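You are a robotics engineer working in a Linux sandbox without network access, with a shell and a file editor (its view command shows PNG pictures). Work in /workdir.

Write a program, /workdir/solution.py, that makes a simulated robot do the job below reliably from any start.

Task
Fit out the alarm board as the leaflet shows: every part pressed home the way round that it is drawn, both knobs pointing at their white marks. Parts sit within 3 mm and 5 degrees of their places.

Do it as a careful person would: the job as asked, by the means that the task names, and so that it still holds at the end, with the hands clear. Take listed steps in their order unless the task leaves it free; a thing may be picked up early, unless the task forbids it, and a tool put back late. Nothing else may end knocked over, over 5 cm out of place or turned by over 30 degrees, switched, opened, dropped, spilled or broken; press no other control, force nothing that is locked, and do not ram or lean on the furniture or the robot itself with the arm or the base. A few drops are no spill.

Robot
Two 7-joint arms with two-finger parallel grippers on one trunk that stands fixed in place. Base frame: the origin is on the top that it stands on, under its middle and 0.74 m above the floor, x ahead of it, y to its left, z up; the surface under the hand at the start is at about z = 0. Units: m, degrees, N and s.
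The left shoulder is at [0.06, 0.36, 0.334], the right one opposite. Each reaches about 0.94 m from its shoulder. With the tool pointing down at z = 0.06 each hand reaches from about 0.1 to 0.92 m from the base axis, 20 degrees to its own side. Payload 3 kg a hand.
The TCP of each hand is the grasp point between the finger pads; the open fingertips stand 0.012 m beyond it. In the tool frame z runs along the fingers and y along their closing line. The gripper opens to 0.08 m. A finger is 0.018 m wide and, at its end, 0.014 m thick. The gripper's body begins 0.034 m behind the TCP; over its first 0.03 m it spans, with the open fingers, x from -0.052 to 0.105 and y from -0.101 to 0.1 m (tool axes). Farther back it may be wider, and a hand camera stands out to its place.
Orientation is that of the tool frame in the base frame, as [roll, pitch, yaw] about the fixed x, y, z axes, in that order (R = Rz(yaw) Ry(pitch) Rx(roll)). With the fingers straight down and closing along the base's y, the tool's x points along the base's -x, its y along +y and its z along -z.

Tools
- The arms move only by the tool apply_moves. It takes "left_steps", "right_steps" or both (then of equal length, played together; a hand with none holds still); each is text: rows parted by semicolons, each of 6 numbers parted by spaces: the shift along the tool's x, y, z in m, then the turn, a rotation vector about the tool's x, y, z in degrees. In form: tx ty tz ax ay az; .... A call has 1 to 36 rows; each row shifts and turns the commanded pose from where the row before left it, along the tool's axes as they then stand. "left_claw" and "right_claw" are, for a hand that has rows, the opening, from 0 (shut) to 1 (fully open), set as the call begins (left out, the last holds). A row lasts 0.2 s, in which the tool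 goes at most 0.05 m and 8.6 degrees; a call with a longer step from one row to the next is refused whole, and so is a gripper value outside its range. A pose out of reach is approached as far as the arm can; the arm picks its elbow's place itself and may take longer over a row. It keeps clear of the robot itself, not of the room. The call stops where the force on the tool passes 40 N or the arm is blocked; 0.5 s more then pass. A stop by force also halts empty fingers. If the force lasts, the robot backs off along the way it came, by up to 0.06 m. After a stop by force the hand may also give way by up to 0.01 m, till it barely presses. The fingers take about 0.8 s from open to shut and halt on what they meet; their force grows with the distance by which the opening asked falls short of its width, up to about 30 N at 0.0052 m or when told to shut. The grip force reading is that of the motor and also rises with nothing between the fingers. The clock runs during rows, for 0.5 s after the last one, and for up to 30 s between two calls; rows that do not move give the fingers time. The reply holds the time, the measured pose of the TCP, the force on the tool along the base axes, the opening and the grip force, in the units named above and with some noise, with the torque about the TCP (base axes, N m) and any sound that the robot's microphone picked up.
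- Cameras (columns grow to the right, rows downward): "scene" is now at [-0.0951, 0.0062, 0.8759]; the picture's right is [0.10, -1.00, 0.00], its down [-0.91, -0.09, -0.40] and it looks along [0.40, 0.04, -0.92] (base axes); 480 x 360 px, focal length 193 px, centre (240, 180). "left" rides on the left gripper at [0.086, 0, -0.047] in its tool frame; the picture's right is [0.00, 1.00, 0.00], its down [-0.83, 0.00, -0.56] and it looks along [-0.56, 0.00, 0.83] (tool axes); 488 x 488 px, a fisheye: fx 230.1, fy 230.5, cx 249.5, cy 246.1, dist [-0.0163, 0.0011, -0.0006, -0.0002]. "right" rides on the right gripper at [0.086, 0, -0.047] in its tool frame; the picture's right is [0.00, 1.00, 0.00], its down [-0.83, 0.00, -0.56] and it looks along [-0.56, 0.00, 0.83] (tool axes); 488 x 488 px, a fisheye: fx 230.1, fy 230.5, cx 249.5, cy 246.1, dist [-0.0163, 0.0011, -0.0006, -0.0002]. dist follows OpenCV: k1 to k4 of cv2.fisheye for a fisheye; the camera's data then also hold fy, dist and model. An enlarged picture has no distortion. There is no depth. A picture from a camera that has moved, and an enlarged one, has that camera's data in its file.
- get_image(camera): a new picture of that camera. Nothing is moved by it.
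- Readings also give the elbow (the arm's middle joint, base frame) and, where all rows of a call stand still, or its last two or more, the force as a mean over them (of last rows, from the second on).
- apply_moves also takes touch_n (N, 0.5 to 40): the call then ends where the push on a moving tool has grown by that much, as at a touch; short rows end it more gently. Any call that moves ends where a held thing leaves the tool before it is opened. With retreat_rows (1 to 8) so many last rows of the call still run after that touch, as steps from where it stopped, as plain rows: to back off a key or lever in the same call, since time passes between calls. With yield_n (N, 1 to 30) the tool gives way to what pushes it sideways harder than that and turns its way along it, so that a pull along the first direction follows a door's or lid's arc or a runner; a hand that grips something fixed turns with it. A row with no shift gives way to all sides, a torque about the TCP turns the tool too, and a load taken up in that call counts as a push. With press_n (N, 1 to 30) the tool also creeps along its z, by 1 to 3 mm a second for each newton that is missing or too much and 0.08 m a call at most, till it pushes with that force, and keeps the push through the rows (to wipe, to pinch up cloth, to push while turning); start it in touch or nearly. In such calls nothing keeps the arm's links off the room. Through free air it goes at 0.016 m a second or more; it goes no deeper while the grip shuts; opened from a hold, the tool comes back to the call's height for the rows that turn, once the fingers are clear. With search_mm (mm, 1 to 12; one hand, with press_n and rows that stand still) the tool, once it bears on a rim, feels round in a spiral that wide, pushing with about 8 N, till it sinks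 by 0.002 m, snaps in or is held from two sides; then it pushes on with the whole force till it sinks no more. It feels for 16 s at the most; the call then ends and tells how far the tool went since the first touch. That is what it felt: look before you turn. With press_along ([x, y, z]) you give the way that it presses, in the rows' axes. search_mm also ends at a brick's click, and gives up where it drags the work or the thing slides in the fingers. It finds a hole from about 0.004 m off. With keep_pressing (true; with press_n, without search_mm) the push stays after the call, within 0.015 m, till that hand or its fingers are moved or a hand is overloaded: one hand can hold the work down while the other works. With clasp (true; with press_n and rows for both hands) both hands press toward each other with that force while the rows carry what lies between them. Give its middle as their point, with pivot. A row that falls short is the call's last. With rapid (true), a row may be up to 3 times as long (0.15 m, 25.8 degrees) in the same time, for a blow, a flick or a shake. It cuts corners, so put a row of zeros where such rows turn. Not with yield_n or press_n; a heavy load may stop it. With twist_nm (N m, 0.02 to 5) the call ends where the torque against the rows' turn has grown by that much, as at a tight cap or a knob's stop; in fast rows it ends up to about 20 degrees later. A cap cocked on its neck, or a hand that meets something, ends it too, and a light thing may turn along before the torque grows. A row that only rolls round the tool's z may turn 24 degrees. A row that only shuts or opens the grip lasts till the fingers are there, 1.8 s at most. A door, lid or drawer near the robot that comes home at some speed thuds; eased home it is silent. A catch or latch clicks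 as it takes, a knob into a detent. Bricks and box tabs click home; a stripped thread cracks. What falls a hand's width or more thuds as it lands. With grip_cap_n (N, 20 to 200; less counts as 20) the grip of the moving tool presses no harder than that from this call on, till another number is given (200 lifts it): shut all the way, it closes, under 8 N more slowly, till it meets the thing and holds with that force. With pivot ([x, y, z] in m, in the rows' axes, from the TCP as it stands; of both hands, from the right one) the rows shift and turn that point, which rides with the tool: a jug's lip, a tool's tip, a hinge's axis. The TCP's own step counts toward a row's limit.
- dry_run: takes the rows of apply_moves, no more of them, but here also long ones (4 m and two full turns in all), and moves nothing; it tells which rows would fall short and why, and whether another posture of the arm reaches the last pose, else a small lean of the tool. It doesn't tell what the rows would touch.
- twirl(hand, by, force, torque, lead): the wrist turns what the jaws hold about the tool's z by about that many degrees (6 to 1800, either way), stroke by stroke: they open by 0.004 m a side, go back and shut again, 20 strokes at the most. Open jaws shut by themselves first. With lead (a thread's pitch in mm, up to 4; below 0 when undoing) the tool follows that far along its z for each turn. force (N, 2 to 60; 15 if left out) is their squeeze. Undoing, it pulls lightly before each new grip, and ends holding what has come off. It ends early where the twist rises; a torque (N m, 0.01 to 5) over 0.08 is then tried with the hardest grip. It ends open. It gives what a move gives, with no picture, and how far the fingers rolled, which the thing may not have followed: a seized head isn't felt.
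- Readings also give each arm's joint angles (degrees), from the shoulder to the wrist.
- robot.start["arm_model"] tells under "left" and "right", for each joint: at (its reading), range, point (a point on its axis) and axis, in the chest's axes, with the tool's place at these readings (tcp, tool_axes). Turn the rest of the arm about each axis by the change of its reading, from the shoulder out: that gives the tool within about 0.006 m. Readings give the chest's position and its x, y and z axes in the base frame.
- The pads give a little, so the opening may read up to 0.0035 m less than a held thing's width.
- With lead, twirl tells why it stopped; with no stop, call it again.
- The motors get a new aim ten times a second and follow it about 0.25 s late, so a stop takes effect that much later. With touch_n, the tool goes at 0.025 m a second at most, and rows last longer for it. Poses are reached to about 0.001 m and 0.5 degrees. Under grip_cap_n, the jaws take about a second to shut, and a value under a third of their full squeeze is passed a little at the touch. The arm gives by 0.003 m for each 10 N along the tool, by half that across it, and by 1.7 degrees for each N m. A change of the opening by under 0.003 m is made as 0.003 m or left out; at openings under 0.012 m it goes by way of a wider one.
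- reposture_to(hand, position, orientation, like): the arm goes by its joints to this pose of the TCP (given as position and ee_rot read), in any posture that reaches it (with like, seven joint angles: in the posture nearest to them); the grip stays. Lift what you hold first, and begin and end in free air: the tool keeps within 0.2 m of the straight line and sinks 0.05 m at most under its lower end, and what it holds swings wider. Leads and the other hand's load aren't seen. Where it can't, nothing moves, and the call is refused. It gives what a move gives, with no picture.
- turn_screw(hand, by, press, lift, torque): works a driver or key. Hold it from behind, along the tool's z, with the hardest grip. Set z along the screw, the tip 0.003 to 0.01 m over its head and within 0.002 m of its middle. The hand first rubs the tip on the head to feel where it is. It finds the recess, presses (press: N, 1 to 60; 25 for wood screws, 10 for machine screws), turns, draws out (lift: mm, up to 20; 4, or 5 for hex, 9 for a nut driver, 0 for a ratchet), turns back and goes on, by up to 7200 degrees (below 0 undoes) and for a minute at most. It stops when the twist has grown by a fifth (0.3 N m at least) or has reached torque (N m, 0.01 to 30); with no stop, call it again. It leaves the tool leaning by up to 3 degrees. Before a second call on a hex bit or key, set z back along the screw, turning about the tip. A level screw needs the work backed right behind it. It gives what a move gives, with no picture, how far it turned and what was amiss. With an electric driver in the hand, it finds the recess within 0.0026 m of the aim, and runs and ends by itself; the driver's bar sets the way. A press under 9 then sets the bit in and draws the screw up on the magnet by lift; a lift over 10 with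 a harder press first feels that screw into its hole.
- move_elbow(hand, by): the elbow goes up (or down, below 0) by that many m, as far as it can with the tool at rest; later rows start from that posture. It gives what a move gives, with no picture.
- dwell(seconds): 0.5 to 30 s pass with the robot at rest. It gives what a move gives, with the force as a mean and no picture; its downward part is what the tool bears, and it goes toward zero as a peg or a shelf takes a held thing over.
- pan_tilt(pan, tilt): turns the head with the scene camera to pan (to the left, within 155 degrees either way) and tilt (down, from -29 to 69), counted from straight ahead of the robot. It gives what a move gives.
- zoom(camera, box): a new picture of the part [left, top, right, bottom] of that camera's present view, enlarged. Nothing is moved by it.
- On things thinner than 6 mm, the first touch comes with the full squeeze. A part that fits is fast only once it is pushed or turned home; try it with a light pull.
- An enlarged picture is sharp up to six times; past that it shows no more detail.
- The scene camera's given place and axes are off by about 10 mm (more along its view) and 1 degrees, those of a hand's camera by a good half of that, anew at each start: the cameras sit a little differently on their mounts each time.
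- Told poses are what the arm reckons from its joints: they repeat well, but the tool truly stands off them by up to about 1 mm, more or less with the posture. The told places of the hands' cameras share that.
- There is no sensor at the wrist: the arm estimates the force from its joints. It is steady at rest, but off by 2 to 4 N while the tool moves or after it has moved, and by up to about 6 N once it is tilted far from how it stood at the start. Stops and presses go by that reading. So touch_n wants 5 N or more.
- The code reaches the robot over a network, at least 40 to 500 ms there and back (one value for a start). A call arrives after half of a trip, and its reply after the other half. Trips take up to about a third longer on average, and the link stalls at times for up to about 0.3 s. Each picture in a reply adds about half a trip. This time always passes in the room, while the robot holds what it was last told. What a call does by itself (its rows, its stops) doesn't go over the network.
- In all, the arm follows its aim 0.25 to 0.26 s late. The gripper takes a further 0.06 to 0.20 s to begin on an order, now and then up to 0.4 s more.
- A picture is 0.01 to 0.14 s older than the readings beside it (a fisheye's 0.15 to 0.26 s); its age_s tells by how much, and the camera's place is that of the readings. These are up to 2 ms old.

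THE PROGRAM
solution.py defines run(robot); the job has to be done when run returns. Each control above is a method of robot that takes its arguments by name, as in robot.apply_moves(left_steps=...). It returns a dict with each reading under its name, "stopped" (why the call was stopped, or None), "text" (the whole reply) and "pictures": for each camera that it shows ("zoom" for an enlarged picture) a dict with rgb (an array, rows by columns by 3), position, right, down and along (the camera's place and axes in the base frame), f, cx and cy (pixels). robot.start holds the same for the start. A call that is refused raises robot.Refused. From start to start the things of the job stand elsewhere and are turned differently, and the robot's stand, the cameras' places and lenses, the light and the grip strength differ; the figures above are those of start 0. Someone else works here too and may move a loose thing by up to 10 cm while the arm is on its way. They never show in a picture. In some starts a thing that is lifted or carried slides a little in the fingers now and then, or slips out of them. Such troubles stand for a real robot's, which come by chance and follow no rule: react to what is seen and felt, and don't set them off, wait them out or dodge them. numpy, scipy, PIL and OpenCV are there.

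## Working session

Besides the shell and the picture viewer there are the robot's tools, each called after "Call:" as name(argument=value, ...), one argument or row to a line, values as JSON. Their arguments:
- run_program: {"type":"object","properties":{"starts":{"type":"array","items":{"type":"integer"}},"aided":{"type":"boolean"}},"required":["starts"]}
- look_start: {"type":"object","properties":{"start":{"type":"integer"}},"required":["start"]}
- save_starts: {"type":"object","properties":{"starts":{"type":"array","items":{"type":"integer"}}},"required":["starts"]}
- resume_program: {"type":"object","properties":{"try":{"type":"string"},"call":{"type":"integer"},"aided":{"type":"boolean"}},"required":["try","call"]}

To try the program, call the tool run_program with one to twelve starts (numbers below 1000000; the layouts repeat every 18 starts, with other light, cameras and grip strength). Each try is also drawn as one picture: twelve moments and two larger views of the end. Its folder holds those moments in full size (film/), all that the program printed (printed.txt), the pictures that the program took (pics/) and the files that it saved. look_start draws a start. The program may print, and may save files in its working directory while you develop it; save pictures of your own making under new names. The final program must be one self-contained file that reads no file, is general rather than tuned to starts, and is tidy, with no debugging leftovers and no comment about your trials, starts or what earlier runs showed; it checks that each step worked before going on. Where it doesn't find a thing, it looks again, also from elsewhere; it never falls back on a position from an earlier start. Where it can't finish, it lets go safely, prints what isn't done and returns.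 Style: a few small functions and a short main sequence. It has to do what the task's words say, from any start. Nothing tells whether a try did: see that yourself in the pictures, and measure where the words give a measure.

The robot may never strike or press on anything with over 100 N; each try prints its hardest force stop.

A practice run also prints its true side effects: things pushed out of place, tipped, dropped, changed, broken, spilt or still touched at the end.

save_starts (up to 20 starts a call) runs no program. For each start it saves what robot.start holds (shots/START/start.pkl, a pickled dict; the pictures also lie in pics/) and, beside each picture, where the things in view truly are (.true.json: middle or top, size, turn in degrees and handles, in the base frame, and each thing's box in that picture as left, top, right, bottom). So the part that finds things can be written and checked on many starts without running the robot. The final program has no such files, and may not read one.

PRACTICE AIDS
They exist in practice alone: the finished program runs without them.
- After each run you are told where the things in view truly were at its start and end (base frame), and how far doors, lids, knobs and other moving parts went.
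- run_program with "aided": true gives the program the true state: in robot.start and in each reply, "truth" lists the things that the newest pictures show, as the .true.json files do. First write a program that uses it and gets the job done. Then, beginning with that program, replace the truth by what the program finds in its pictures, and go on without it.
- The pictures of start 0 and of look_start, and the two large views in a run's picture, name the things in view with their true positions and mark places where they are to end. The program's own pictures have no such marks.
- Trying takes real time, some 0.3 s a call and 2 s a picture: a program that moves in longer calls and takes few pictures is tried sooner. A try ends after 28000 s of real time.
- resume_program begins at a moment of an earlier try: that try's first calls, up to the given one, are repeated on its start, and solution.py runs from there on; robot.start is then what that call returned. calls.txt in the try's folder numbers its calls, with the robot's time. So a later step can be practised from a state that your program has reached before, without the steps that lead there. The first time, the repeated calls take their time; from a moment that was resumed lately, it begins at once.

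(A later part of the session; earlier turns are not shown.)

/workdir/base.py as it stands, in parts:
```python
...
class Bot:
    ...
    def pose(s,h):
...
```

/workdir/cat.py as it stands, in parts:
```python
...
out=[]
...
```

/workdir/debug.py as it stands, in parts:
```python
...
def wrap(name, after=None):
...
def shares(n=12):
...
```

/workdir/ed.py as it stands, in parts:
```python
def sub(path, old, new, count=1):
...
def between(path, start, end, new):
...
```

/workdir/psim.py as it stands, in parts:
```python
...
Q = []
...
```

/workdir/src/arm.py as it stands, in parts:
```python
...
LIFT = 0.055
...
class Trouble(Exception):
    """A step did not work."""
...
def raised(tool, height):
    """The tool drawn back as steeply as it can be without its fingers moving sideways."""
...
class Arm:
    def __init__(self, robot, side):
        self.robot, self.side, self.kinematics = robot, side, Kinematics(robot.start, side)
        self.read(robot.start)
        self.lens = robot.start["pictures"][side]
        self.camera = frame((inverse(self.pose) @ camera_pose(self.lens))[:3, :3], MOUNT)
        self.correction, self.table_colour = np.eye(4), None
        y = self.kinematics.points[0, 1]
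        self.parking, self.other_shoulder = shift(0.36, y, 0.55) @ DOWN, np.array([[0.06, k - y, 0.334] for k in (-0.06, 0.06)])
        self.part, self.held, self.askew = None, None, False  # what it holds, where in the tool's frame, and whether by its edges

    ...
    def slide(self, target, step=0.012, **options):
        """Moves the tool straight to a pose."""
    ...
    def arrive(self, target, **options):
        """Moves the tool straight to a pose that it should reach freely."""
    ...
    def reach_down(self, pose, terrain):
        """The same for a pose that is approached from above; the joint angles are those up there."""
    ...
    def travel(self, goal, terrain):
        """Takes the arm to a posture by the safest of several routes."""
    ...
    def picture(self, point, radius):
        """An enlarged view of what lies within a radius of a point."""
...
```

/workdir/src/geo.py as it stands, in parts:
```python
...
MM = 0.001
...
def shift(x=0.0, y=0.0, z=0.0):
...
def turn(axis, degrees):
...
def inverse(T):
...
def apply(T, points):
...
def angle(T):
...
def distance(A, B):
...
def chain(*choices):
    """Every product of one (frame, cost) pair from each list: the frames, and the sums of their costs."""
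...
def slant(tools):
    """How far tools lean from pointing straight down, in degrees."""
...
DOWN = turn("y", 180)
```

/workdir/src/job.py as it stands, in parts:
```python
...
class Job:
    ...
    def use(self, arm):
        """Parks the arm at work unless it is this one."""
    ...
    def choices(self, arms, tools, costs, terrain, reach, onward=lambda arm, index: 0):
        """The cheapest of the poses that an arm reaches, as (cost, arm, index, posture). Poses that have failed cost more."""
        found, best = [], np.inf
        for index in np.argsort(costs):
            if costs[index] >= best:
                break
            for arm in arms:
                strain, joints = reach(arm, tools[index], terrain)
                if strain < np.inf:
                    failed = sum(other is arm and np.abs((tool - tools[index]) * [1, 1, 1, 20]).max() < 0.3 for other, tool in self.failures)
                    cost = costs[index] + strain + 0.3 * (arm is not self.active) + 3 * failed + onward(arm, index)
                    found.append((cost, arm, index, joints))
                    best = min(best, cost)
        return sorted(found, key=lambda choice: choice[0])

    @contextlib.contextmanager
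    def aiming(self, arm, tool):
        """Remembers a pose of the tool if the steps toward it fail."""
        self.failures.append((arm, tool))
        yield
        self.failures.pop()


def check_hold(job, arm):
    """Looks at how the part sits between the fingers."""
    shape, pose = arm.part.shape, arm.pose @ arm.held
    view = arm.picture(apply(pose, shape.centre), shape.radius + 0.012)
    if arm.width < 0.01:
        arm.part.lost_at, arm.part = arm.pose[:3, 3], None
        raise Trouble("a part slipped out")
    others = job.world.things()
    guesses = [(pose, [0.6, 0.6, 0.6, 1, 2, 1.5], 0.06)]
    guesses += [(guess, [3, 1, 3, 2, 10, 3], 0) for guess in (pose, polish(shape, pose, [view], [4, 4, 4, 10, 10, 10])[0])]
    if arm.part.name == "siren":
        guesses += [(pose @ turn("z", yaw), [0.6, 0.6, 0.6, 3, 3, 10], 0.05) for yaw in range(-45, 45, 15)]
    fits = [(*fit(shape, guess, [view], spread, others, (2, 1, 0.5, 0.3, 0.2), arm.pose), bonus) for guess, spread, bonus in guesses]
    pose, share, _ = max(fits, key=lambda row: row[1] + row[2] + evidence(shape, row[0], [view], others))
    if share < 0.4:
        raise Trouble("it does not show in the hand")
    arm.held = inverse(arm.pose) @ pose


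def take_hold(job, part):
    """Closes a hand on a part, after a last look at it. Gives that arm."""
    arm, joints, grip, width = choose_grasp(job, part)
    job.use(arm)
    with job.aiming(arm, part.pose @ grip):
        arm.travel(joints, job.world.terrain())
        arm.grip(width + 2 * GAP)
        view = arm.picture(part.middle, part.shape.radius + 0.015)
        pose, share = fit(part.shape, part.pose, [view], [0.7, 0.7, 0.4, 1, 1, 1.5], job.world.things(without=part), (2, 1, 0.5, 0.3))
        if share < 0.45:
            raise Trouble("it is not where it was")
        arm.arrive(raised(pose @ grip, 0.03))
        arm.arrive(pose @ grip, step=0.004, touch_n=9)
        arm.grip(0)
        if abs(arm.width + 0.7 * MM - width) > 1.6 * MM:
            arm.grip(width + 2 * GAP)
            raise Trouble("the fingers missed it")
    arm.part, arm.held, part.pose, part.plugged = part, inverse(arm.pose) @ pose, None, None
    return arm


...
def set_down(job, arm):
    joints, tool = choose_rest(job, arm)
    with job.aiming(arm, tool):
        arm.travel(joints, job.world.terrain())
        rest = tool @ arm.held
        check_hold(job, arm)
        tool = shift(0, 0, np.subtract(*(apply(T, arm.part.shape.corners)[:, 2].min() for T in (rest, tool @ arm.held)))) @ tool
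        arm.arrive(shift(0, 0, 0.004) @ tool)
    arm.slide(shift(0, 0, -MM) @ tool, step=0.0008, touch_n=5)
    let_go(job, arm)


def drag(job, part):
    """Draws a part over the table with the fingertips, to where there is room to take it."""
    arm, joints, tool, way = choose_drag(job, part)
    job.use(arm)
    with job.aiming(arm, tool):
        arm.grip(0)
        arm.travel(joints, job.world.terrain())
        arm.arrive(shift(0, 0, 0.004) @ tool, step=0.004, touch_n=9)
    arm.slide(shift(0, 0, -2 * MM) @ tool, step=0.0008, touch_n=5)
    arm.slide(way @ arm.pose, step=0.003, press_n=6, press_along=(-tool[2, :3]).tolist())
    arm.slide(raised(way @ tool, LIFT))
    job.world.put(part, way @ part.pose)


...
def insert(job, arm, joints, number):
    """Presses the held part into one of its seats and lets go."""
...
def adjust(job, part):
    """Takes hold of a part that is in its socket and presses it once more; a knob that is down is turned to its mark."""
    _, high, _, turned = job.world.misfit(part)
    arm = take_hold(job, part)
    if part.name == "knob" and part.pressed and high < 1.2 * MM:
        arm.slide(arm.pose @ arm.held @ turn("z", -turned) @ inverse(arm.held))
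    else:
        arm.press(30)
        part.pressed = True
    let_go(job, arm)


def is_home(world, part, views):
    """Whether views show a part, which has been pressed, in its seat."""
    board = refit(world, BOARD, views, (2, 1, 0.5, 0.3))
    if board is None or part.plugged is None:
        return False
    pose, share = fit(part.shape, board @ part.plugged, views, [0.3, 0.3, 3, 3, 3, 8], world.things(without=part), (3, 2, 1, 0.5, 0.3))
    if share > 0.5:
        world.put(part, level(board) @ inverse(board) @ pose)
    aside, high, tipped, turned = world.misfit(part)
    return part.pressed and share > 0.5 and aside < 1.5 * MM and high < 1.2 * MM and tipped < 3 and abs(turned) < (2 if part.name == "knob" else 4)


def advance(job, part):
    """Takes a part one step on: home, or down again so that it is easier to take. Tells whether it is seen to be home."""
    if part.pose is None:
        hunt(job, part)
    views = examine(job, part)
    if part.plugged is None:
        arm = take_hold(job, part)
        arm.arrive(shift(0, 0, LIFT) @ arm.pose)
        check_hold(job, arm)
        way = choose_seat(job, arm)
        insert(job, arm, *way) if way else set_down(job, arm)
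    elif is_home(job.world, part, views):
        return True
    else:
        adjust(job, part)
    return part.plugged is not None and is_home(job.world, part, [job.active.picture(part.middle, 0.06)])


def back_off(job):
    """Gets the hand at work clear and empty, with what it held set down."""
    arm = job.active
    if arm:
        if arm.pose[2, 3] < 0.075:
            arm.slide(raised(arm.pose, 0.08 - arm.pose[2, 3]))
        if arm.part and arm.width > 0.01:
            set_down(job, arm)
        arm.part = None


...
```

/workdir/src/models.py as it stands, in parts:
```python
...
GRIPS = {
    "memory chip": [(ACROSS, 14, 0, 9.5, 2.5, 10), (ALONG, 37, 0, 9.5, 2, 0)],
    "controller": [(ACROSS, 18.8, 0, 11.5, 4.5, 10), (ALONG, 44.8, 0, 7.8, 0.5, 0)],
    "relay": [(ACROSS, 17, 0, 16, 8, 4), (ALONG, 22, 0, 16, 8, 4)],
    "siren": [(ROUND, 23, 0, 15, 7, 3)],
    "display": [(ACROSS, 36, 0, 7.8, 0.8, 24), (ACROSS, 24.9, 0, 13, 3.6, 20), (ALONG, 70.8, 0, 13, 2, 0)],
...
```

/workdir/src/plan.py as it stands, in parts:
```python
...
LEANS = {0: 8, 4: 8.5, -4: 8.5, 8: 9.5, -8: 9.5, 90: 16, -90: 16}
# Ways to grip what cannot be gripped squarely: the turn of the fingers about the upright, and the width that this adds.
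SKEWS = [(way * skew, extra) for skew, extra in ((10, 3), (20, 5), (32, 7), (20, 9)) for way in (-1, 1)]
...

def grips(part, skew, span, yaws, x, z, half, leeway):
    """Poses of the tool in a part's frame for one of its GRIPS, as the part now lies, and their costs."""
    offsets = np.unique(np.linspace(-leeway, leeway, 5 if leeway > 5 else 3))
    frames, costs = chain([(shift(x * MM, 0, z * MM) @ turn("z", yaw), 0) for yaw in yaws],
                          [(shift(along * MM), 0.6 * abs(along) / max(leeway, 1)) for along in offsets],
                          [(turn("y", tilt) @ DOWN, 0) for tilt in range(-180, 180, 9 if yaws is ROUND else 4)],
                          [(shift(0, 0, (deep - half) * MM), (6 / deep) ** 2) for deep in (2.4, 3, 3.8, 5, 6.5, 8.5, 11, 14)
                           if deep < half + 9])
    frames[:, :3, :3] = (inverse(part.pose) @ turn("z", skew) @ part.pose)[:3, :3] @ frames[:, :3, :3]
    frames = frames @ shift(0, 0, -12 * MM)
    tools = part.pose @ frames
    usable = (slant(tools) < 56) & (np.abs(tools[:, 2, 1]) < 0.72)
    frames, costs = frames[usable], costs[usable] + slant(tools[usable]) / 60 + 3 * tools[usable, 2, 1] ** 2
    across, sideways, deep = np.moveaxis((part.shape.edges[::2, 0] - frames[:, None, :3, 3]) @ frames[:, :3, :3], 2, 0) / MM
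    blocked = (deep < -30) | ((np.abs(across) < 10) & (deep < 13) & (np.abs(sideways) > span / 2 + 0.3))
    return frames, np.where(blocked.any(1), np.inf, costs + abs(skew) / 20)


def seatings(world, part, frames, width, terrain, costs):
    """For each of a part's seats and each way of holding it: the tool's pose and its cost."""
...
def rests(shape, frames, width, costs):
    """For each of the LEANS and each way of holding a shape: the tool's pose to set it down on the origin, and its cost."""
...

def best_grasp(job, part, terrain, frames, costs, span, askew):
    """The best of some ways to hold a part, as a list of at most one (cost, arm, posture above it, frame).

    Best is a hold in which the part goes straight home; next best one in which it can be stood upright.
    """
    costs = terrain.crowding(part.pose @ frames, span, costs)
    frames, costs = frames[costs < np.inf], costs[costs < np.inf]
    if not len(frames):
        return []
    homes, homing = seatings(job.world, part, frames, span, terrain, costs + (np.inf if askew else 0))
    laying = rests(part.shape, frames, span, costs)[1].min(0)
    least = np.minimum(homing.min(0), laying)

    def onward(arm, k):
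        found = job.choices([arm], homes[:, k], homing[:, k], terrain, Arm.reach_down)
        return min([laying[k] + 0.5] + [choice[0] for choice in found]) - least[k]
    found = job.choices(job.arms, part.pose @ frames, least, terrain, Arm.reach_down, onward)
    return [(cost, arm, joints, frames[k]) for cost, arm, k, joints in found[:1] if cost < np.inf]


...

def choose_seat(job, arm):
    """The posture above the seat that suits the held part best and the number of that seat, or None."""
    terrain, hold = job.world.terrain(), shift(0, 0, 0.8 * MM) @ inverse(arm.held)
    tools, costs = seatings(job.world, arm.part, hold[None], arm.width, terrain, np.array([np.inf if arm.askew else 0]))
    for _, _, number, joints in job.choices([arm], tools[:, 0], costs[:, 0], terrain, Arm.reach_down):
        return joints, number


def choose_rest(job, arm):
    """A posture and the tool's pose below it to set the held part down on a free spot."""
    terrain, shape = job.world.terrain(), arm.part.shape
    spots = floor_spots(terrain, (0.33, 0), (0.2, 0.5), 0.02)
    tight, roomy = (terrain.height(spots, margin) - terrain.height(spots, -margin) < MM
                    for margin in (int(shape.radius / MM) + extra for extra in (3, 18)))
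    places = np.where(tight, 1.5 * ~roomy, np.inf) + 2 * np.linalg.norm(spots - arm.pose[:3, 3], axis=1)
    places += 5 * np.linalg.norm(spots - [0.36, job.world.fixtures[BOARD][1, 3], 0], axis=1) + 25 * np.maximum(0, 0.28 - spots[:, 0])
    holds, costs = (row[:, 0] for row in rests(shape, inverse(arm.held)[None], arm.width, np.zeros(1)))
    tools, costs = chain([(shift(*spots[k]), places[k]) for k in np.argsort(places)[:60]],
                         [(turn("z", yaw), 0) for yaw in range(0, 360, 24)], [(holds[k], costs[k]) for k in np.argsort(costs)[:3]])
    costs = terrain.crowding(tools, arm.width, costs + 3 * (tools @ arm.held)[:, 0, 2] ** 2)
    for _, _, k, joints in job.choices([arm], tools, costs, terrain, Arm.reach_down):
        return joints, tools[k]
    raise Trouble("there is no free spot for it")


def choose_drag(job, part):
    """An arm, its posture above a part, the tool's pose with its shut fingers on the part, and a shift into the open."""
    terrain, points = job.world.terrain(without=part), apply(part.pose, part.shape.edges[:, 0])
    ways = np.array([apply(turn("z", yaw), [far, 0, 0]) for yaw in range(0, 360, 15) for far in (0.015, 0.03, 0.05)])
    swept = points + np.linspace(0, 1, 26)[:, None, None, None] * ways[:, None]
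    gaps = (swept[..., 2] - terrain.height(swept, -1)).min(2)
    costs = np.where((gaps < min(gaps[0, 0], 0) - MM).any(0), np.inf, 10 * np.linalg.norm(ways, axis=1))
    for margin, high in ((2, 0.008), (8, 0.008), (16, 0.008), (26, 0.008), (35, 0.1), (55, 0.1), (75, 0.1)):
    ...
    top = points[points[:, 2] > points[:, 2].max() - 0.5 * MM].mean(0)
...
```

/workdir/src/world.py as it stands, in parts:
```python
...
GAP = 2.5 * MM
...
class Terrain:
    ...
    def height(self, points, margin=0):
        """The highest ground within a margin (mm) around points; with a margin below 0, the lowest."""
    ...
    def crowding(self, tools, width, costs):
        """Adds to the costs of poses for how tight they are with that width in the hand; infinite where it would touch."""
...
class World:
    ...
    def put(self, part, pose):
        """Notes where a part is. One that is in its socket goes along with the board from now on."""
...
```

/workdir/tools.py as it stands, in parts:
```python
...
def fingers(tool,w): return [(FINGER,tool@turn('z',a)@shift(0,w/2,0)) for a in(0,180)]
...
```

```bash
cd /workdir; cat debug.py exp6.py psim.py tr.sh rp.py ed.py; ls old runs
```

```text
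# ---- development only
import re, pickle, time, traceback
np.set_printoptions(precision=1, suppress=True, linewidth=200)
LOG = []; TRUTH = {}; STATE = {'robot': None, 'n': 0, 'job': None}; LINES = []
def say(*a):
    r = STATE.get('last') or {}
    LINES.append(re.sub(r'np\.[a-z0-9]+\(([^)]*)\)', r'\1', '[%d] ' % STATE['n'] + ' '.join(str(x) for x in a)).replace('array(', '').replace('\'', '').replace('  ', ' ')); open('trace.txt', 'w').write('\n'.join(LINES) + '\n')
_print = print
def print(*a):
    say('PRINT', *a); _print('[%d]' % STATE['n'], *a)
    STATE['prints'] = STATE.get('prints', 0) + ('Trying' in str(a[0]))
    if STATE['prints'] == 12 and 'Trying' in str(a[0]): raise KeyError('too many troubles')
def fmt(T): return '%s%s' % (T[:3, 3] * 1e3, np.degrees(rotvec(T)))
class Spy:
    def __init__(s, robot): s.r = robot; s.start = robot.start; s.Refused = robot.Refused
    def __getattr__(s, name):
        def call(**k):
            STATE['n'] += 1
            try: r = getattr(s.r, name)(**k)
            except s.Refused as e: say('  REFUSED', name, str(e)[:200], k.get('position')); raise
            if 'clock' in r: STATE['last'] = r
            if r.get('stopped') or r.get('heard') or 'press_n' in k or 'touch_n' in k or 'short' in r['text'][:300]:
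                h = 'left' if 'left_steps' in k or k.get('hand') == 'left' else 'right'
                say('  ', name, {a: b for a, b in k.items() if a in ('press_n', 'touch_n', 'search_mm')}, 'z %.1f' % (r[h + '_position'][2] * 1e3), 'F', r[h + '_contact_force'], r.get('heard') or '', str(r.get('stopped') or '')[:130])
            t = r.get('truth'); t = t.get('things', []) if isinstance(t, dict) else t or []
            for x in t: TRUTH[x['name']] = x
            if name == 'zoom': STATE['pic'] = dict(r['pictures']['zoom'], truth=t, call=STATE['n'])
            return r
        return call
def snapshot(job):
    return dict(fixtures=[job.world.fixtures.get(s) for s in (LEAFLET, BOARD, *TRAYS)], parts=[(p.pose, p.plugged) for p in job.world.parts],
                arms=[(a.correction, a.table_colour, a.joints, a.pose, a.width, a.part and job.world.parts.index(a.part), a.held) for a in job.arms],
                active=job.active and job.arms.index(job.active))
def wrap(name, after=None):
    f = globals()[name]
    def g(*a, **k):
        t = time.process_time(); n0 = len(LOG)
        if STATE['job'] and name in ('settle', 'check_hold', 'choose_grasp', 'choose_seat', 'choose_rest', 'is_home', 'find_parts'):
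            LOG.append(dict(kind=name, call=STATE['n'], part=next((STATE['job'].world.parts.index(x) for x in a if isinstance(x, Part)), None), state=snapshot(STATE['job'])))
        try: r = f(*a, **k)
        except Trouble as e: say(name, 'TROUBLE', e); raise
        if after: say(name, after(r, *a), '%.0fs' % (time.process_time() - t))
        return r
    globals()[name] = g
_pic = Arm.picture
def _picture(s, point, radius):
    before = s.pose.copy(); v = _pic(s, point, radius); p = STATE['pic']
    LOG.append(dict(kind='picture', side=s.side, png=cv2.imencode('.png', p['rgb'])[1], pic={k: x for k, x in p.items() if k != 'rgb'}, depth=v.f / v.scale, tool=v.tool, width=s.width, correction=s.correction, colour=s.table_colour, point=point, radius=radius, before=before, call=STATE['n']))
    return v
Arm.picture = _picture
_hp = Head.picture
def _head(s, points, zoom):
    v = _hp(s, points, zoom)
    LOG.append(dict(kind='scene', jpg=cv2.imencode('.jpg', v.raw.astype(np.uint8)[..., ::-1], [cv2.IMWRITE_JPEG_QUALITY, 97, cv2.IMWRITE_JPEG_SAMPLING_FACTOR, cv2.IMWRITE_JPEG_SAMPLING_FACTOR_444])[1], f=v.f, middle=v.middle, pose=v.pose, colour=s.table_colour, zoom=zoom, call=STATE['n']))
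    return v
Head.picture = _head
_fit = fit; SHARES = []
def fit(*a, **k):
    r = _fit(*a, **k); SHARES.append(int(r[1] * 100)); return r
def shares(n=12):
    out = SHARES[-n:]; SHARES.clear(); return out
_arrive = Arm.arrive
def _arr(s, target, **k):
    try: _arrive(s, target, **k)
    finally:
        e = inverse(target) @ s.pose
        if np.linalg.norm(e[:3, 3]) > 0.0005 or angle(e) > 0.5: say('   arrive off', fmt(e), np.degrees(s.joints).round())
Arm.arrive = _arr
wrap('sight_board', lambda r, v, g: (shares(), r is not None and fmt(inverse(g) @ r)))
wrap('calibrate_hand', lambda r, job, arm: (arm.side, fmt(arm.correction), fmt(job.world.fixtures[BOARD])))
wrap('overview', lambda r, job: (shares(), [fmt(job.world.fixtures[s]) for s in (LEAFLET, BOARD, *TRAYS)], 'walls', np.argmax(job.world.ground[:, 1100] > 1) - 300, np.argmin(job.world.ground[500] > 1) - 1100))
wrap('find_parts', lambda r, w, v, parts: (shares(0)[:0], ' '.join('%s%s' % (p.name[:3], 'None' if p.pose is None else (p.middle * 1e3).round().astype(int)) for p in parts)))
wrap('refit', lambda r, w, s, v, b: ('board' if s is BOARD else 'tray', shares(), r is not None and fmt(r)))
wrap('settle', lambda r, w, p, v: (p.name, r, shares(), p.middle * 1e3, 'up', p.pose[2, :3].round(2).tolist(), 'yaw %.1f' % np.degrees(np.arctan2(p.pose[1, 0], p.pose[0, 0]))))
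wrap('choose_grasp', lambda r, job, p: (r[0].side, 'q', np.degrees(r[1]).round(), 'tip', (r[2] @ [0, 0, .012, 1])[:3] * 1e3, 'in-part %.0f' % slant(r[2]), 'world %.0f' % slant(p.pose @ r[2]), 'w %.1f' % (r[3] * 1e3)))
wrap('take_hold', lambda r, job, p: (shares(), 'width %.1f' % (r.width * 1e3)))
wrap('check_hold', lambda r, job, arm: (shares(), fmt(arm.held @ inverse(LOG[-2]['state']['arms'][job.arms.index(arm)][6])), 'w %.1f' % (arm.width * 1e3)))
wrap('choose_seat', lambda r, job, arm: r and (np.degrees(r[0]).round(), r[1]))
_lu = line_up
def line_up(job, arm, seat, h):
    STATE['home'] = _lu(job, arm, seat, h); return STATE['home']
_press = Arm.press
def _pr(s, f, **k):
    r = _press(s, f, **k)
    if STATE.get('home') is not None: say('   pressed', r, s.part.name, 'tool-home', fmt(inverse(STATE['home']) @ s.pose), 'F', np.array(STATE['last'][s.side + '_contact_force']) @ s.pose[:3, :3], 'w %.1f' % (s.width * 1e3))
    return r
Arm.press = _pr
wrap('choose_rest', lambda r, job, arm: (np.degrees(r[0]).round(), r[1][:3, 3] * 1e3, 'slant %.0f' % slant(r[1]), 'up %.0f' % slant(r[1] @ arm.held @ DOWN)))
wrap('is_home', lambda r, w, p, v: (p.name, r, shares(), np.array(w.misfit(p)) * [1e3, 1e3, 1, 1]))
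_advance = advance
def advance(job, part):
    STATE['home'] = None; say('=====', part.name); return _advance(job, part)
_init = Job.__init__
def _job(s, robot): STATE['job'] = s; _init(s, robot)
Job.__init__ = _job
_run = run
def run(robot):
    t = time.time()
    try: _run(Spy(robot))
    except Exception: say(traceback.format_exc()); _print(traceback.format_exc()[-500:])
    finally:
        job = STATE['job']
            b = TRUTH['alarm board']; B = shift(*b['centre'][:2]) @ turn('z', b['yaw'])
            say('truth', [(n[:8], (apply(inverse(B), x['centre']) * 1e3).round().astype(int).tolist(), (x.get('yaw', 0) - b['yaw'] + 180) % 360 - 180) for n, x in TRUTH.items() if 'key' in n or 'siren' in n or 'relay' in n])
        pickle.dump(dict(log=LOG, truth=TRUTH, start={k: v for k, v in robot.start.items() if k != 'truth'}, ground=cv2.imencode('.png', (job.world.ground * 1000).astype(np.uint16))[1]), open('log.pkl', 'wb'))
        _print('calls', STATE['n'], 'clock', STATE['last'].get('clock'), 'real %.0f' % (time.time() - t), 'cpu %.0f' % time.process_time())
def _run(robot):
    job = Job(robot); persist(job, 3, get_ready); P = job.world.parts
    def once(job, part):
        if part.pose is None: hunt(job, part)
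        examine(job, part); a = part.middle; say('=====', part.name)
        drag(job, part); b = part.middle
        examine(job, part); say('DRAG', part.name, 'asked', (b - a) * 1e3, 'got', (part.middle - a) * 1e3); return True
    for k in (11, 8, 10, 2, 5, 7, 12): persist(job, 2, once, P[k])
wrap('choose_drag', lambda r, job, p: (r[0].side, np.degrees(r[1]).round(), r[2][:3, 3] * 1e3, 'slant %.0f' % slant(r[2]), r[3][:3, 3] * 1e3))
"""ideal-execution planning simulator: python3 psim.py seeds..."""
import sys, pickle, time; sys.path.insert(0, 'src')
from job import *
np.set_printoptions(precision=0, suppress=True, linewidth=200)
S = pickle.load(open('tmp/scenes.pkl', 'rb')); START = pickle.load(open('shots/0/start.pkl', 'rb'))
NAMES = {'memory chip': 'memory', 'controller': 'controller', 'relay': 'relay', 'siren': 'siren', 'display': 'display', 'smoke sensor': 'smoke', 'motion sensor': 'motion', 'terminal block': 'terminal', 'knob': 'knob', 'red key': 'red', 'yellow key': 'yellow key', 'green key': 'green key'}
class R: start = START; Refused = KeyError
def swing(a, q): a.joints = q; a.pose = a.kinematics.forward(q[None])[0][0]; a.count += 1
def slide(a, T):
    o = a.kinematics.postures(T)
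    if not len(o): raise Trouble('no ik in slide')
    swing(a, o[((o - a.joints) ** 2).sum(1).argmin()])
Arm.swing = swing; Arm.count = 0
def make(run, rng, scatter=0):
    pic, X, col, g, F, T = S[run]; j = Job.__new__(Job); j.robot = R; w = j.world = World(); j.failures = []; j.active = None
    j.arms = [Arm(R, s) for s in ('left', 'right')]
    for a in j.arms: o = a.kinematics.postures(a.parking); swing(a, o[a.kinematics.strain(o).argmin()])
    w.ground = g.astype(np.float32) / 1000; w.fixtures.update(zip((LEAFLET, BOARD, *TRAYS), F)); used = set()
    dy = next((t['centre'][1] for n, t in T.items() if 'dust' in n), -0.72); wall = int((dy - .128 + 1.1) * 1000); w.ground[:1020, wall:1100] = 0; w.ground[:, :wall] = 2
    w.ground[510:735, wall + 60:wall + 195] = .03
    for p in w.parts:
        n = next((n for n in T if NAMES[p.name] in n and n not in used), None); used.add(n)
        if n is None: p.pose = shift(.16, 0, 0); continue
        t = T[n]; A = turn('z', t['yaw'])
        if t['tilt'] > 45:
            h = t['foot_top_z'][1] - t['foot_top_z'][0]
            c = [A @ upended(u) for u in SIDES[SIDES[:, 2] == 0]]; c = sorted(c, key=lambda A: abs(np.ptp(apply(A, p.shape.corners)[:, 2]) - h) + rng.random() * 1e-4); A = turn('z', 90 * rng.integers(4)) @ c[0]
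        p.pose = shift(*t['centre'][:2], t['foot_top_z'][0]) @ resting(p.shape, A)
    for p in rng.permutation(w.parts)[:scatter]:
        ter = w.terrain(without=p); A = turn('z', rng.uniform(0, 360)) @ frame(p.pose[:3, :3])
        for _ in range(200):
            a = rng.uniform(0, 7); c = p.middle + rng.uniform(.03, .1) * np.array([np.cos(a), np.sin(a), 0]); P = shift(*c[:2]) @ resting(p.shape, A)
            pts = apply(P, p.shape.edges[:, 0]); h = ter.height(pts, 2)
            if np.ptp(h) < MM and h[0] < .006: p.pose = shift(0, 0, h[0]) @ P; break
    return j
def play(j, log):
    w = j.world
    for p in w.parts:
        for k in range(5):
            try:
                try: arm, q, grip, width, span = choose_grasp(j, p)
                except Trouble:
                    if 'make_room' not in globals(): raise
                    log.append('%s ROOM' % p.name); raise
                j.use(arm); arm.width = span + 2 * GAP; arm.askew = span > width; log += ["(askew)"] * int(arm.askew); arm.travel(q, w.terrain()); slide(arm, p.pose @ grip); Q.append(arm.joints)
                arm.part, arm.held, arm.width, p.pose = p, inverse(grip), span - .0007, None
                slide(arm, shift(0, 0, LIFT) @ arm.pose); way = choose_seat(j, arm)
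                if way: arm.travel(way[0], w.terrain()); tool = w.seats(p)[way[1]] @ grip
                else: q, tool = choose_rest(j, arm); arm.travel(q, w.terrain())
                slide(arm, tool); Q.append(arm.joints); w.put(p, tool @ arm.held); arm.part = None; slide(arm, raised(tool, LIFT))
                if way: break
            except Trouble as e:
                log.append('%s %s: %s' % (p.name, p.pose is not None and (p.middle * 1e3, 'up%.0f' % slant(p.pose @ DOWN)), e))
                for a in j.arms: a.part = None
                w.put(p, w.seats(p)[0]); break
        else: log.append('%s LOOP' % p.name); w.put(p, w.seats(p)[0])
        if k: log.append('%s+%d' % (p.name[:3], k))
Q = []
if __name__ == '__main__':
    scatter = int(sys.argv[1])
    for seed in map(int, sys.argv[2:]):
        for run in S:
            rng = np.random.default_rng([seed, int(run[9:])]); j = make(run, rng, scatter); log = []; t = time.time(); play(j, log)
            print(seed, run[4:], '%.0fs' % (time.time() - t), '; '.join(log).replace('array', ''), flush=True)
    print(np.degrees(np.percentile(Q, [0, 2, 98, 100], axis=0)))
#!/bin/bash
# tr.sh run from to : compact trace
awk -F'[][]' -v a=${2:-0} -v b=${3:-99999} '$2>=a && $2<=b' runs/$1*/trace.txt | grep -v -E "overview|refit \(tray|sight_board|choose_seat \(|touch_n: 9" | cut -c1-${4:-170}
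"""replay helpers on a run's log.pkl"""
import pickle, glob, sys, numpy as np, cv2
sys.path.insert(0, 'src')
from job import *
np.set_printoptions(precision=2, suppress=True, linewidth=200)
def fmt(T): return '%s%s' % (T[:3, 3] * 1e3, np.degrees(rotvec(T)))
class Run:
    def __init__(s, name):
        s.dir = glob.glob('runs/%s*' % name)[0]; d = pickle.load(open(s.dir + '/log.pkl', 'rb')); s.__dict__.update(d)
        s.ground = cv2.imdecode(d['ground'], -1).astype(np.float32) / 1000
    def entries(s, kind, lo=0, hi=1e9): return [e for e in s.log if e['kind'] == kind and lo <= e['call'] <= hi]
    def view(s, e):
        if e['kind'] == 'scene':
            T = e['pose']; v = View(dict(rgb=cv2.imdecode(e['jpg'], 1)[..., ::-1], position=T[:3, 3], right=T[:3, 0], down=T[:3, 1], along=T[:3, 2], f=e['f'], cx=e['middle'][0] + .5, cy=e['middle'][1] + .5), .95)
            v.raw = cv2.imdecode(e['jpg'], 1)[..., ::-1].astype(np.float32); return v.balance(e['colour'])
        fingers = [(FINGER, e['tool'] @ turn('z', w) @ shift(0, e['width'] / 2)) for w in (0, 180)]
        v = View(dict(e['pic'], rgb=cv2.imdecode(e['png'], 1)), e['depth'], e['tool'], fingers).correct(e['correction'])
        return v.balance(e['colour']) if e['colour'] is not None else v
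    def views(s, call, n=1): return [s.view(e) for e in s.entries('picture', 0, call)[-n:]]
    def job(s, kind, call):
        e = s.entries(kind, call)[0]; st = e['state']
        class R: start = s.start; Refused = Exception
        j = Job.__new__(Job); j.robot = R; j.world = World(); j.arms = [Arm(R, x) for x in ('left', 'right')]; j.failures = []
        j.active = None if st['active'] is None else j.arms[st['active']]; j.world.ground = s.ground
        for sh, T in zip((LEAFLET, BOARD, *TRAYS), st['fixtures']): j.world.fixtures[sh] = T
        for p, (T, pl) in zip(j.world.parts, st['parts']): p.pose = T; p.plugged = pl if isinstance(pl, np.ndarray) else None
        for a, row in zip(j.arms, st['arms']):
            a.correction, a.table_colour, a.joints, a.pose, a.width, k, a.held = row; a.part = None if k is None else j.world.parts[k]
        return j, (None if e['part'] is None else j.world.parts[e['part']])
def draw(v, things, others=(), crop=None, size=420, gain=1.0):
    im = (v.raw * gain).clip(0, 255).astype(np.uint8)[..., ::-1].copy()
    if crop is not None:
        c = v.pixels(crop[0]); r = crop[1] * v.scale; k = size / (2 * r)
    else: c = v.size / 2; k = size / v.size.max()
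    M = np.array([[k, 0, size / 2 - k * c[0]], [0, k, size / 2 - k * c[1]]]); im = cv2.warpAffine(im, M, (size, size), flags=cv2.INTER_CUBIC)
    for sh, T in things:
        _, px, _, col, _ = outline(sh, T, v, others)
        for p, cc in zip(px @ M[:, :2].T + M[:, 2], col): cv2.circle(im, tuple(int(x * 16) for x in p), 14, (255, 0, 255) if cc[0] != cc[1] else (255, 255, 0), -1, cv2.LINE_AA, 4)
    return im
def sheet(ims, name='tmp/o.png', cols=3):
    while len(ims) % cols: ims = ims + [np.zeros_like(ims[0])]
    cv2.imwrite(name, np.vstack([np.hstack(ims[i:i + cols]) for i in range(0, len(ims), cols)]))
def sub(path, old, new, count=1):
    s=open(path).read(); assert old in s, (path, old); open(path,'w').write(s.replace(old,new,count))
def between(path, start, end, new):
    s=open(path).read(); a=s.index(start); b=s.index(end,a) if end else len(s); open(path,'w').write(s[:a]+new+s[b:])
old:
plan_askew.py
specs.py
src1
t
tools.py

runs:
002_start1
003_start0
004_start0
005_start0
006_start0
007_start0
008_start1
009_start11
009_start12
009_start15
009_start16
009_start17
009_start2
009_start3
009_start6
009_start8
009_start9
010_start0
011_start0
012_start0
013_start0
014_start0
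015_start1
015_start2
016_start17
017_start17
018_start12
019_start12
```

```bash
cd /workdir; cp -r src old/src2; python3 - <<'E'
from ed import *
p='src/plan.py'
between(p,'# Ways to grip what cannot','FLAT =','')
sub(p,'def grips(part, skew, span, yaws, x, z, half, leeway):','def grips(part, yaws, width, x, z, half, leeway):')
sub(p,'''    frames[:, :3, :3] = (inverse(part.pose) @ turn("z", skew) @ part.pose)[:3, :3] @ frames[:, :3, :3]\n''','')
sub(p,'(np.abs(sideways) > span / 2 + 0.3))','(np.abs(sideways) > width / 2 + 0.3))')
sub(p,'np.where(blocked.any(1), np.inf, costs + abs(skew) / 20)','np.where(blocked.any(1), np.inf, costs)')
between(p,'def best_grasp','def choose_seat','''def best_grasp(job, part, terrain, grip):
    """The best way to use one of a part's GRIPS, as a list of at most one (cost, arm, posture above it, frame, width).

    Best is a hold in which the part goes straight home; next best one in which it can be stood upright.
    """
    width, (frames, costs) = grip[1] * MM, grips(part, *grip)
    costs = terrain.crowding(part.pose @ frames, width, costs)
    frames, costs = frames[costs < np.inf], costs[costs < np.inf]
    if not len(frames):
        return []
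    homes, homing = seatings(job.world, part, frames, width, terrain, costs)
    laying = rests(part.shape, frames, width, costs)[1].min(0)
    least = np.minimum(homing.min(0), laying)

    def onward(arm, k):
        found = job.choices([arm], homes[:, k], homing[:, k], terrain, Arm.reach_down)
        return min([laying[k] + 0.5] + [choice[0] for choice in found]) - least[k]
    found = job.choices(job.arms, part.pose @ frames, least, terrain, Arm.reach_down, onward)
    return [(cost, arm, joints, frames[k], width) for cost, arm, k, joints in found[:1] if cost < np.inf]


def choose_grasp(job, part):
    """An arm, its posture above a part, the tool's pose in the part's frame and the part's width there, or None."""
    terrain = job.world.terrain(without=part)
    options = [option for grip in GRIPS[part.name] for option in best_grasp(job, part, terrain, grip)]
    return min(options, key=lambda option: option[0])[1:] if options else None


''')
sub(p,'np.array([np.inf if arm.askew else 0]))','np.zeros(1))')
between(p,'def choose_drag',None,'''def drags(part, terrain):
    """The best few shifts that take a part into the open without meeting anything."""
    ways = np.array([apply(turn("z", yaw), [far, 0, 0]) for yaw in range(0, 360, 15) for far in (0.015, 0.03, 0.05)])
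    swept = apply(part.pose, part.shape.edges[:, 0]) + np.linspace(0, 1, 26)[:, None, None, None] * ways[:, None]
    gaps = (swept[..., 2] - terrain.height(swept)).clip(max=0).sum(2)
    costs = np.where((gaps < gaps[0] - 5 * MM).any(0), np.inf, 10 * np.linalg.norm(ways, axis=1))
    for margin, high in ((2, 0.008), (8, 0.008), (16, 0.008), (26, 0.008), (35, 0.1), (55, 0.1), (75, 0.1)):
        costs += terrain.height(part.middle + ways, int(part.shape.radius / MM) + margin) > high
    return [shift(*ways[k]) for k in np.argsort(costs)[:6] if costs[k] < np.inf]


def choose_drag(job, part):
    """An arm, its posture above a part, the tool's pose with its shut fingers on the part and a shift for it, or None."""
    terrain, points = job.world.terrain(without=part), apply(part.pose, part.shape.edges[:, 0])
    top = points[points[:, 2] > points[:, 2].max() - 0.5 * MM].mean(0)
    tools, leans = chain([(shift(*top) @ turn("z", yaw), 0) for yaw in range(0, 360, 15)],
                         [(turn("y", tilt) @ DOWN @ shift(9 * MM * np.sign(tilt), 0, -12 * MM), abs(tilt) / 30)
                          for tilt in (-48, -40, -32, -24, 24, 32, 40, 48)])
    for way in drags(part, terrain):
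        costs = terrain.crowding(way @ tools, 0, terrain.crowding(tools, 0, leans))
        found = job.choices(job.arms, tools, costs, terrain, Arm.reach_down, lambda arm, k: arm.reach_down(way @ tools[k], terrain)[0])
        for _, arm, k, joints in (choice for choice in found if choice[0] < np.inf):
            return arm, joints, tools[k], way
''')
sub('src/arm.py',"self.part, self.held, self.askew = None, None, False  # what it holds, where in the tool's frame, and whether by its edges","self.part = self.held = None  # what it holds, and where in the tool's frame")
p='src/job.py'
sub(p,'''                    failed = sum(other is arm and np.abs((tool - tools[index]) * [1, 1, 1, 20]).max() < 0.3 for other, tool in self.failures)
                    cost = costs[index] + strain + 0.3 * (arm is not self.active) + 3 * failed + onward(arm, index)
''','''                    cost = costs[index] + strain + 0.3 * (arm is not self.active) + self.doubt(arm, tools[index]) + onward(arm, index)
''')
sub(p,'''    @contextlib.contextmanager
''','''    def doubt(self, arm, tool):
        """The cost of a pose for lying near ones at which an arm has failed."""
        return sum(0.7 + 2.5 * (angle(inverse(tool) @ failed) < 18) for other, failed in self.failures
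                   if other is arm and distance(tool, failed) < 0.025)

    @contextlib.contextmanager
''')
sub(p,'"""Looks at how the part sits between the fingers."""','"""Looks at how the part sits between the fingers. Tells whether it was made out."""')
sub(p,'''    if share < 0.4:
        raise Trouble("it does not show in the hand")
    arm.held = inverse(arm.pose) @ pose
''','''    if share > 0.4:
        arm.held = inverse(arm.pose) @ pose
    return share > 0.4
''')
sub(p,'''def take_hold(job, part):
    """Closes a hand on a part, after a last look at it. Gives that arm."""
    arm, joints, grip, width = choose_grasp(job, part)
    job.use(arm)
    with job.aiming(arm, part.pose @ grip):
        arm.travel(joints, job.world.terrain())
        arm.grip(width + 2 * GAP)
''','''def take_hold(job, part, arm, joints, grip, width):
    """Closes a hand on a part, after a last look at it. Gives that arm."""
    job.use(arm)
    with job.aiming(arm, part.pose @ grip):
        arm.grip(width + 2 * GAP)
        arm.travel(joints, job.world.terrain())
''')
sub(p,'''        check_hold(job, arm)
        tool = shift(0, 0, np.sub''','''        leeway = 0.004 if check_hold(job, arm) else 0.025
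        tool = shift(0, 0, np.sub''')
sub(p,'''        arm.arrive(shift(0, 0, 0.004) @ tool)
    arm.slide(shift(0, 0, -MM) @ tool, step=0.0008, touch_n=5)''','''        arm.arrive(shift(0, 0, leeway) @ tool)
    arm.slide(shift(0, 0, -MM) @ tool, step=0.0008, touch_n=5)''')
between(p,'def drag(job, part):','def line_up','''def drag(job, part, arm, joints, tool, way):
    """Draws a part over the table with the fingertips, to where there is room to take it."""
    job.use(arm)
    with job.aiming(arm, tool):
        arm.grip(0)
        arm.travel(joints, job.world.terrain())
        arm.arrive(shift(0, 0, 0.004) @ tool, step=0.004, touch_n=9)
        if not arm.slide(shift(0, 0, -3 * MM) @ tool, step=0.0006, touch_n=5)["stopped"]:
            raise Trouble("the fingers missed it")
    arm.slide(shift(0, 0, -0.5 * MM) @ arm.pose)
    arm.slide(way @ arm.pose, step=0.003)
    arm.slide(raised(way @ tool, LIFT))
    job.world.put(part, way @ part.pose)
    job.failures.clear()


''')
sub(p,'''    check_hold(job, arm)
    view = arm.picture(apply(job.world''','''    if not check_hold(job, arm):
        raise Trouble("it does not show in the hand")
    view = arm.picture(apply(job.world''')
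sub(p,'''    arm = take_hold(job, part)
    if part.name == "knob"''','''    grasp = choose_grasp(job, part)
    if not grasp:
        raise Trouble(f"no hand gets at the {part.name}")
    arm = take_hold(job, part, *grasp)
    if part.name == "knob"''')
sub(p,'''def is_home(''','''def fetch(job, part):
    """Takes a loose part home if it can; else it is put down or drawn to where it is easier to take."""
    grasp = choose_grasp(job, part)
    awkward = not grasp or sum(distance(tool, part.pose) < 0.04 for _, tool in job.failures) > 2
    pull = awkward and choose_drag(job, part)
    if pull:
        return drag(job, part, *pull)
    if not grasp:
        raise Trouble(f"no hand gets at the {part.name}")
    arm = take_hold(job, part, *grasp)
    arm.arrive(shift(0, 0, LIFT) @ arm.pose)
    way = check_hold(job, arm) and choose_seat(job, arm)
    insert(job, arm, *way) if way else set_down(job, arm)


def is_home(''')
sub(p,'''    """Takes a part one step on: home, or down again so that it is easier to take. Tells whether it is seen to be home."""''','''    """Takes a part one step on. Tells whether it is seen to be home."""''')
sub(p,'''        arm = take_hold(job, part)
        arm.arrive(shift(0, 0, LIFT) @ arm.pose)
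        check_hold(job, arm)
        way = choose_seat(job, arm)
        insert(job, arm, *way) if way else set_down(job, arm)
    elif''','''        fetch(job, part)
    elif''')
sub(p,'''            arm.slide(raised(arm.pose, 0.08 - arm.pose[2, 3]))
''','''            arm.slide(raised(arm.pose, 0.08 - arm.pose[2, 3]))
        if arm.pose[0, 3] < 0.25:
            arm.slide(shift(0.02) @ arm.pose)
''')
p='debug.py'
sub(p,"wrap('choose_grasp', lambda r, job, p: (r[0]","wrap('choose_drag', lambda r, job, p: r and (r[0].side, np.degrees(r[1]).round(), r[2][:3, 3] * 1e3, 'slant %.0f' % slant(r[2]), r[3][:3, 3] * 1e3))\nwrap('choose_grasp', lambda r, job, p: r and (r[0]")
sub(p,"wrap('take_hold', lambda r, job, p: ","wrap('take_hold', lambda r, job, p, *a: ")
sub(p,"wrap('check_hold', lambda r, job, arm: (shares(),","wrap('check_hold', lambda r, job, arm: (r, shares(),")
p='psim.py'
between(p,"                try: arm, q, grip, width, span","                arm.part, arm.held","""                g = choose_grasp(j, p)
                if not g:
                    d = choose_drag(j, p)
                    if not d: raise Trouble('no grasp, no drag')
                    arm, q, tool, way = d; j.use(arm); arm.width = 0; arm.travel(q, w.terrain()); slide(arm, raised(way @ tool, LIFT)); w.put(p, way @ p.pose); log.append('drag'); continue
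                arm, q, grip, span = g
                j.use(arm); arm.width = span + 2 * GAP; arm.travel(q, w.terrain()); slide(arm, p.pose @ grip); Q.append(arm.joints)
""")
E
./build.sh debug.py && timeout 570 python3 psim.py 0 1
```

```text
1674 solution.py
1 start2 54s rel+2; ter+3; red+1
1 start3 42s rel+1; ter+1
1 start6 46s rel+1; ter+1; red+1
1 start8 58s rel+1; yel+1
1 start9 50s rel+2; ter+1
1 start11 57s con+2; rel+2; ter+3
1 start12 57s rel+2; smoke sensor LOOP; smo+4; drag; yel+1
1 start15 59s rel+2; ter+1; kno+1
1 start16 56s rel+1; ter+1
1 start17 72s rel+1; ter+1; red+1; yel+1; gre+1
[[ -56.    7.  -18.   41.  -82.  -18. -196.]
 [ -33.   12.   -9.   52.  -54.  -11. -185.]
 [  66.   73.   42.  165.   48.   82.   90.]
 [  82.   85.   56.  168.   82.  105.  115.]]
```

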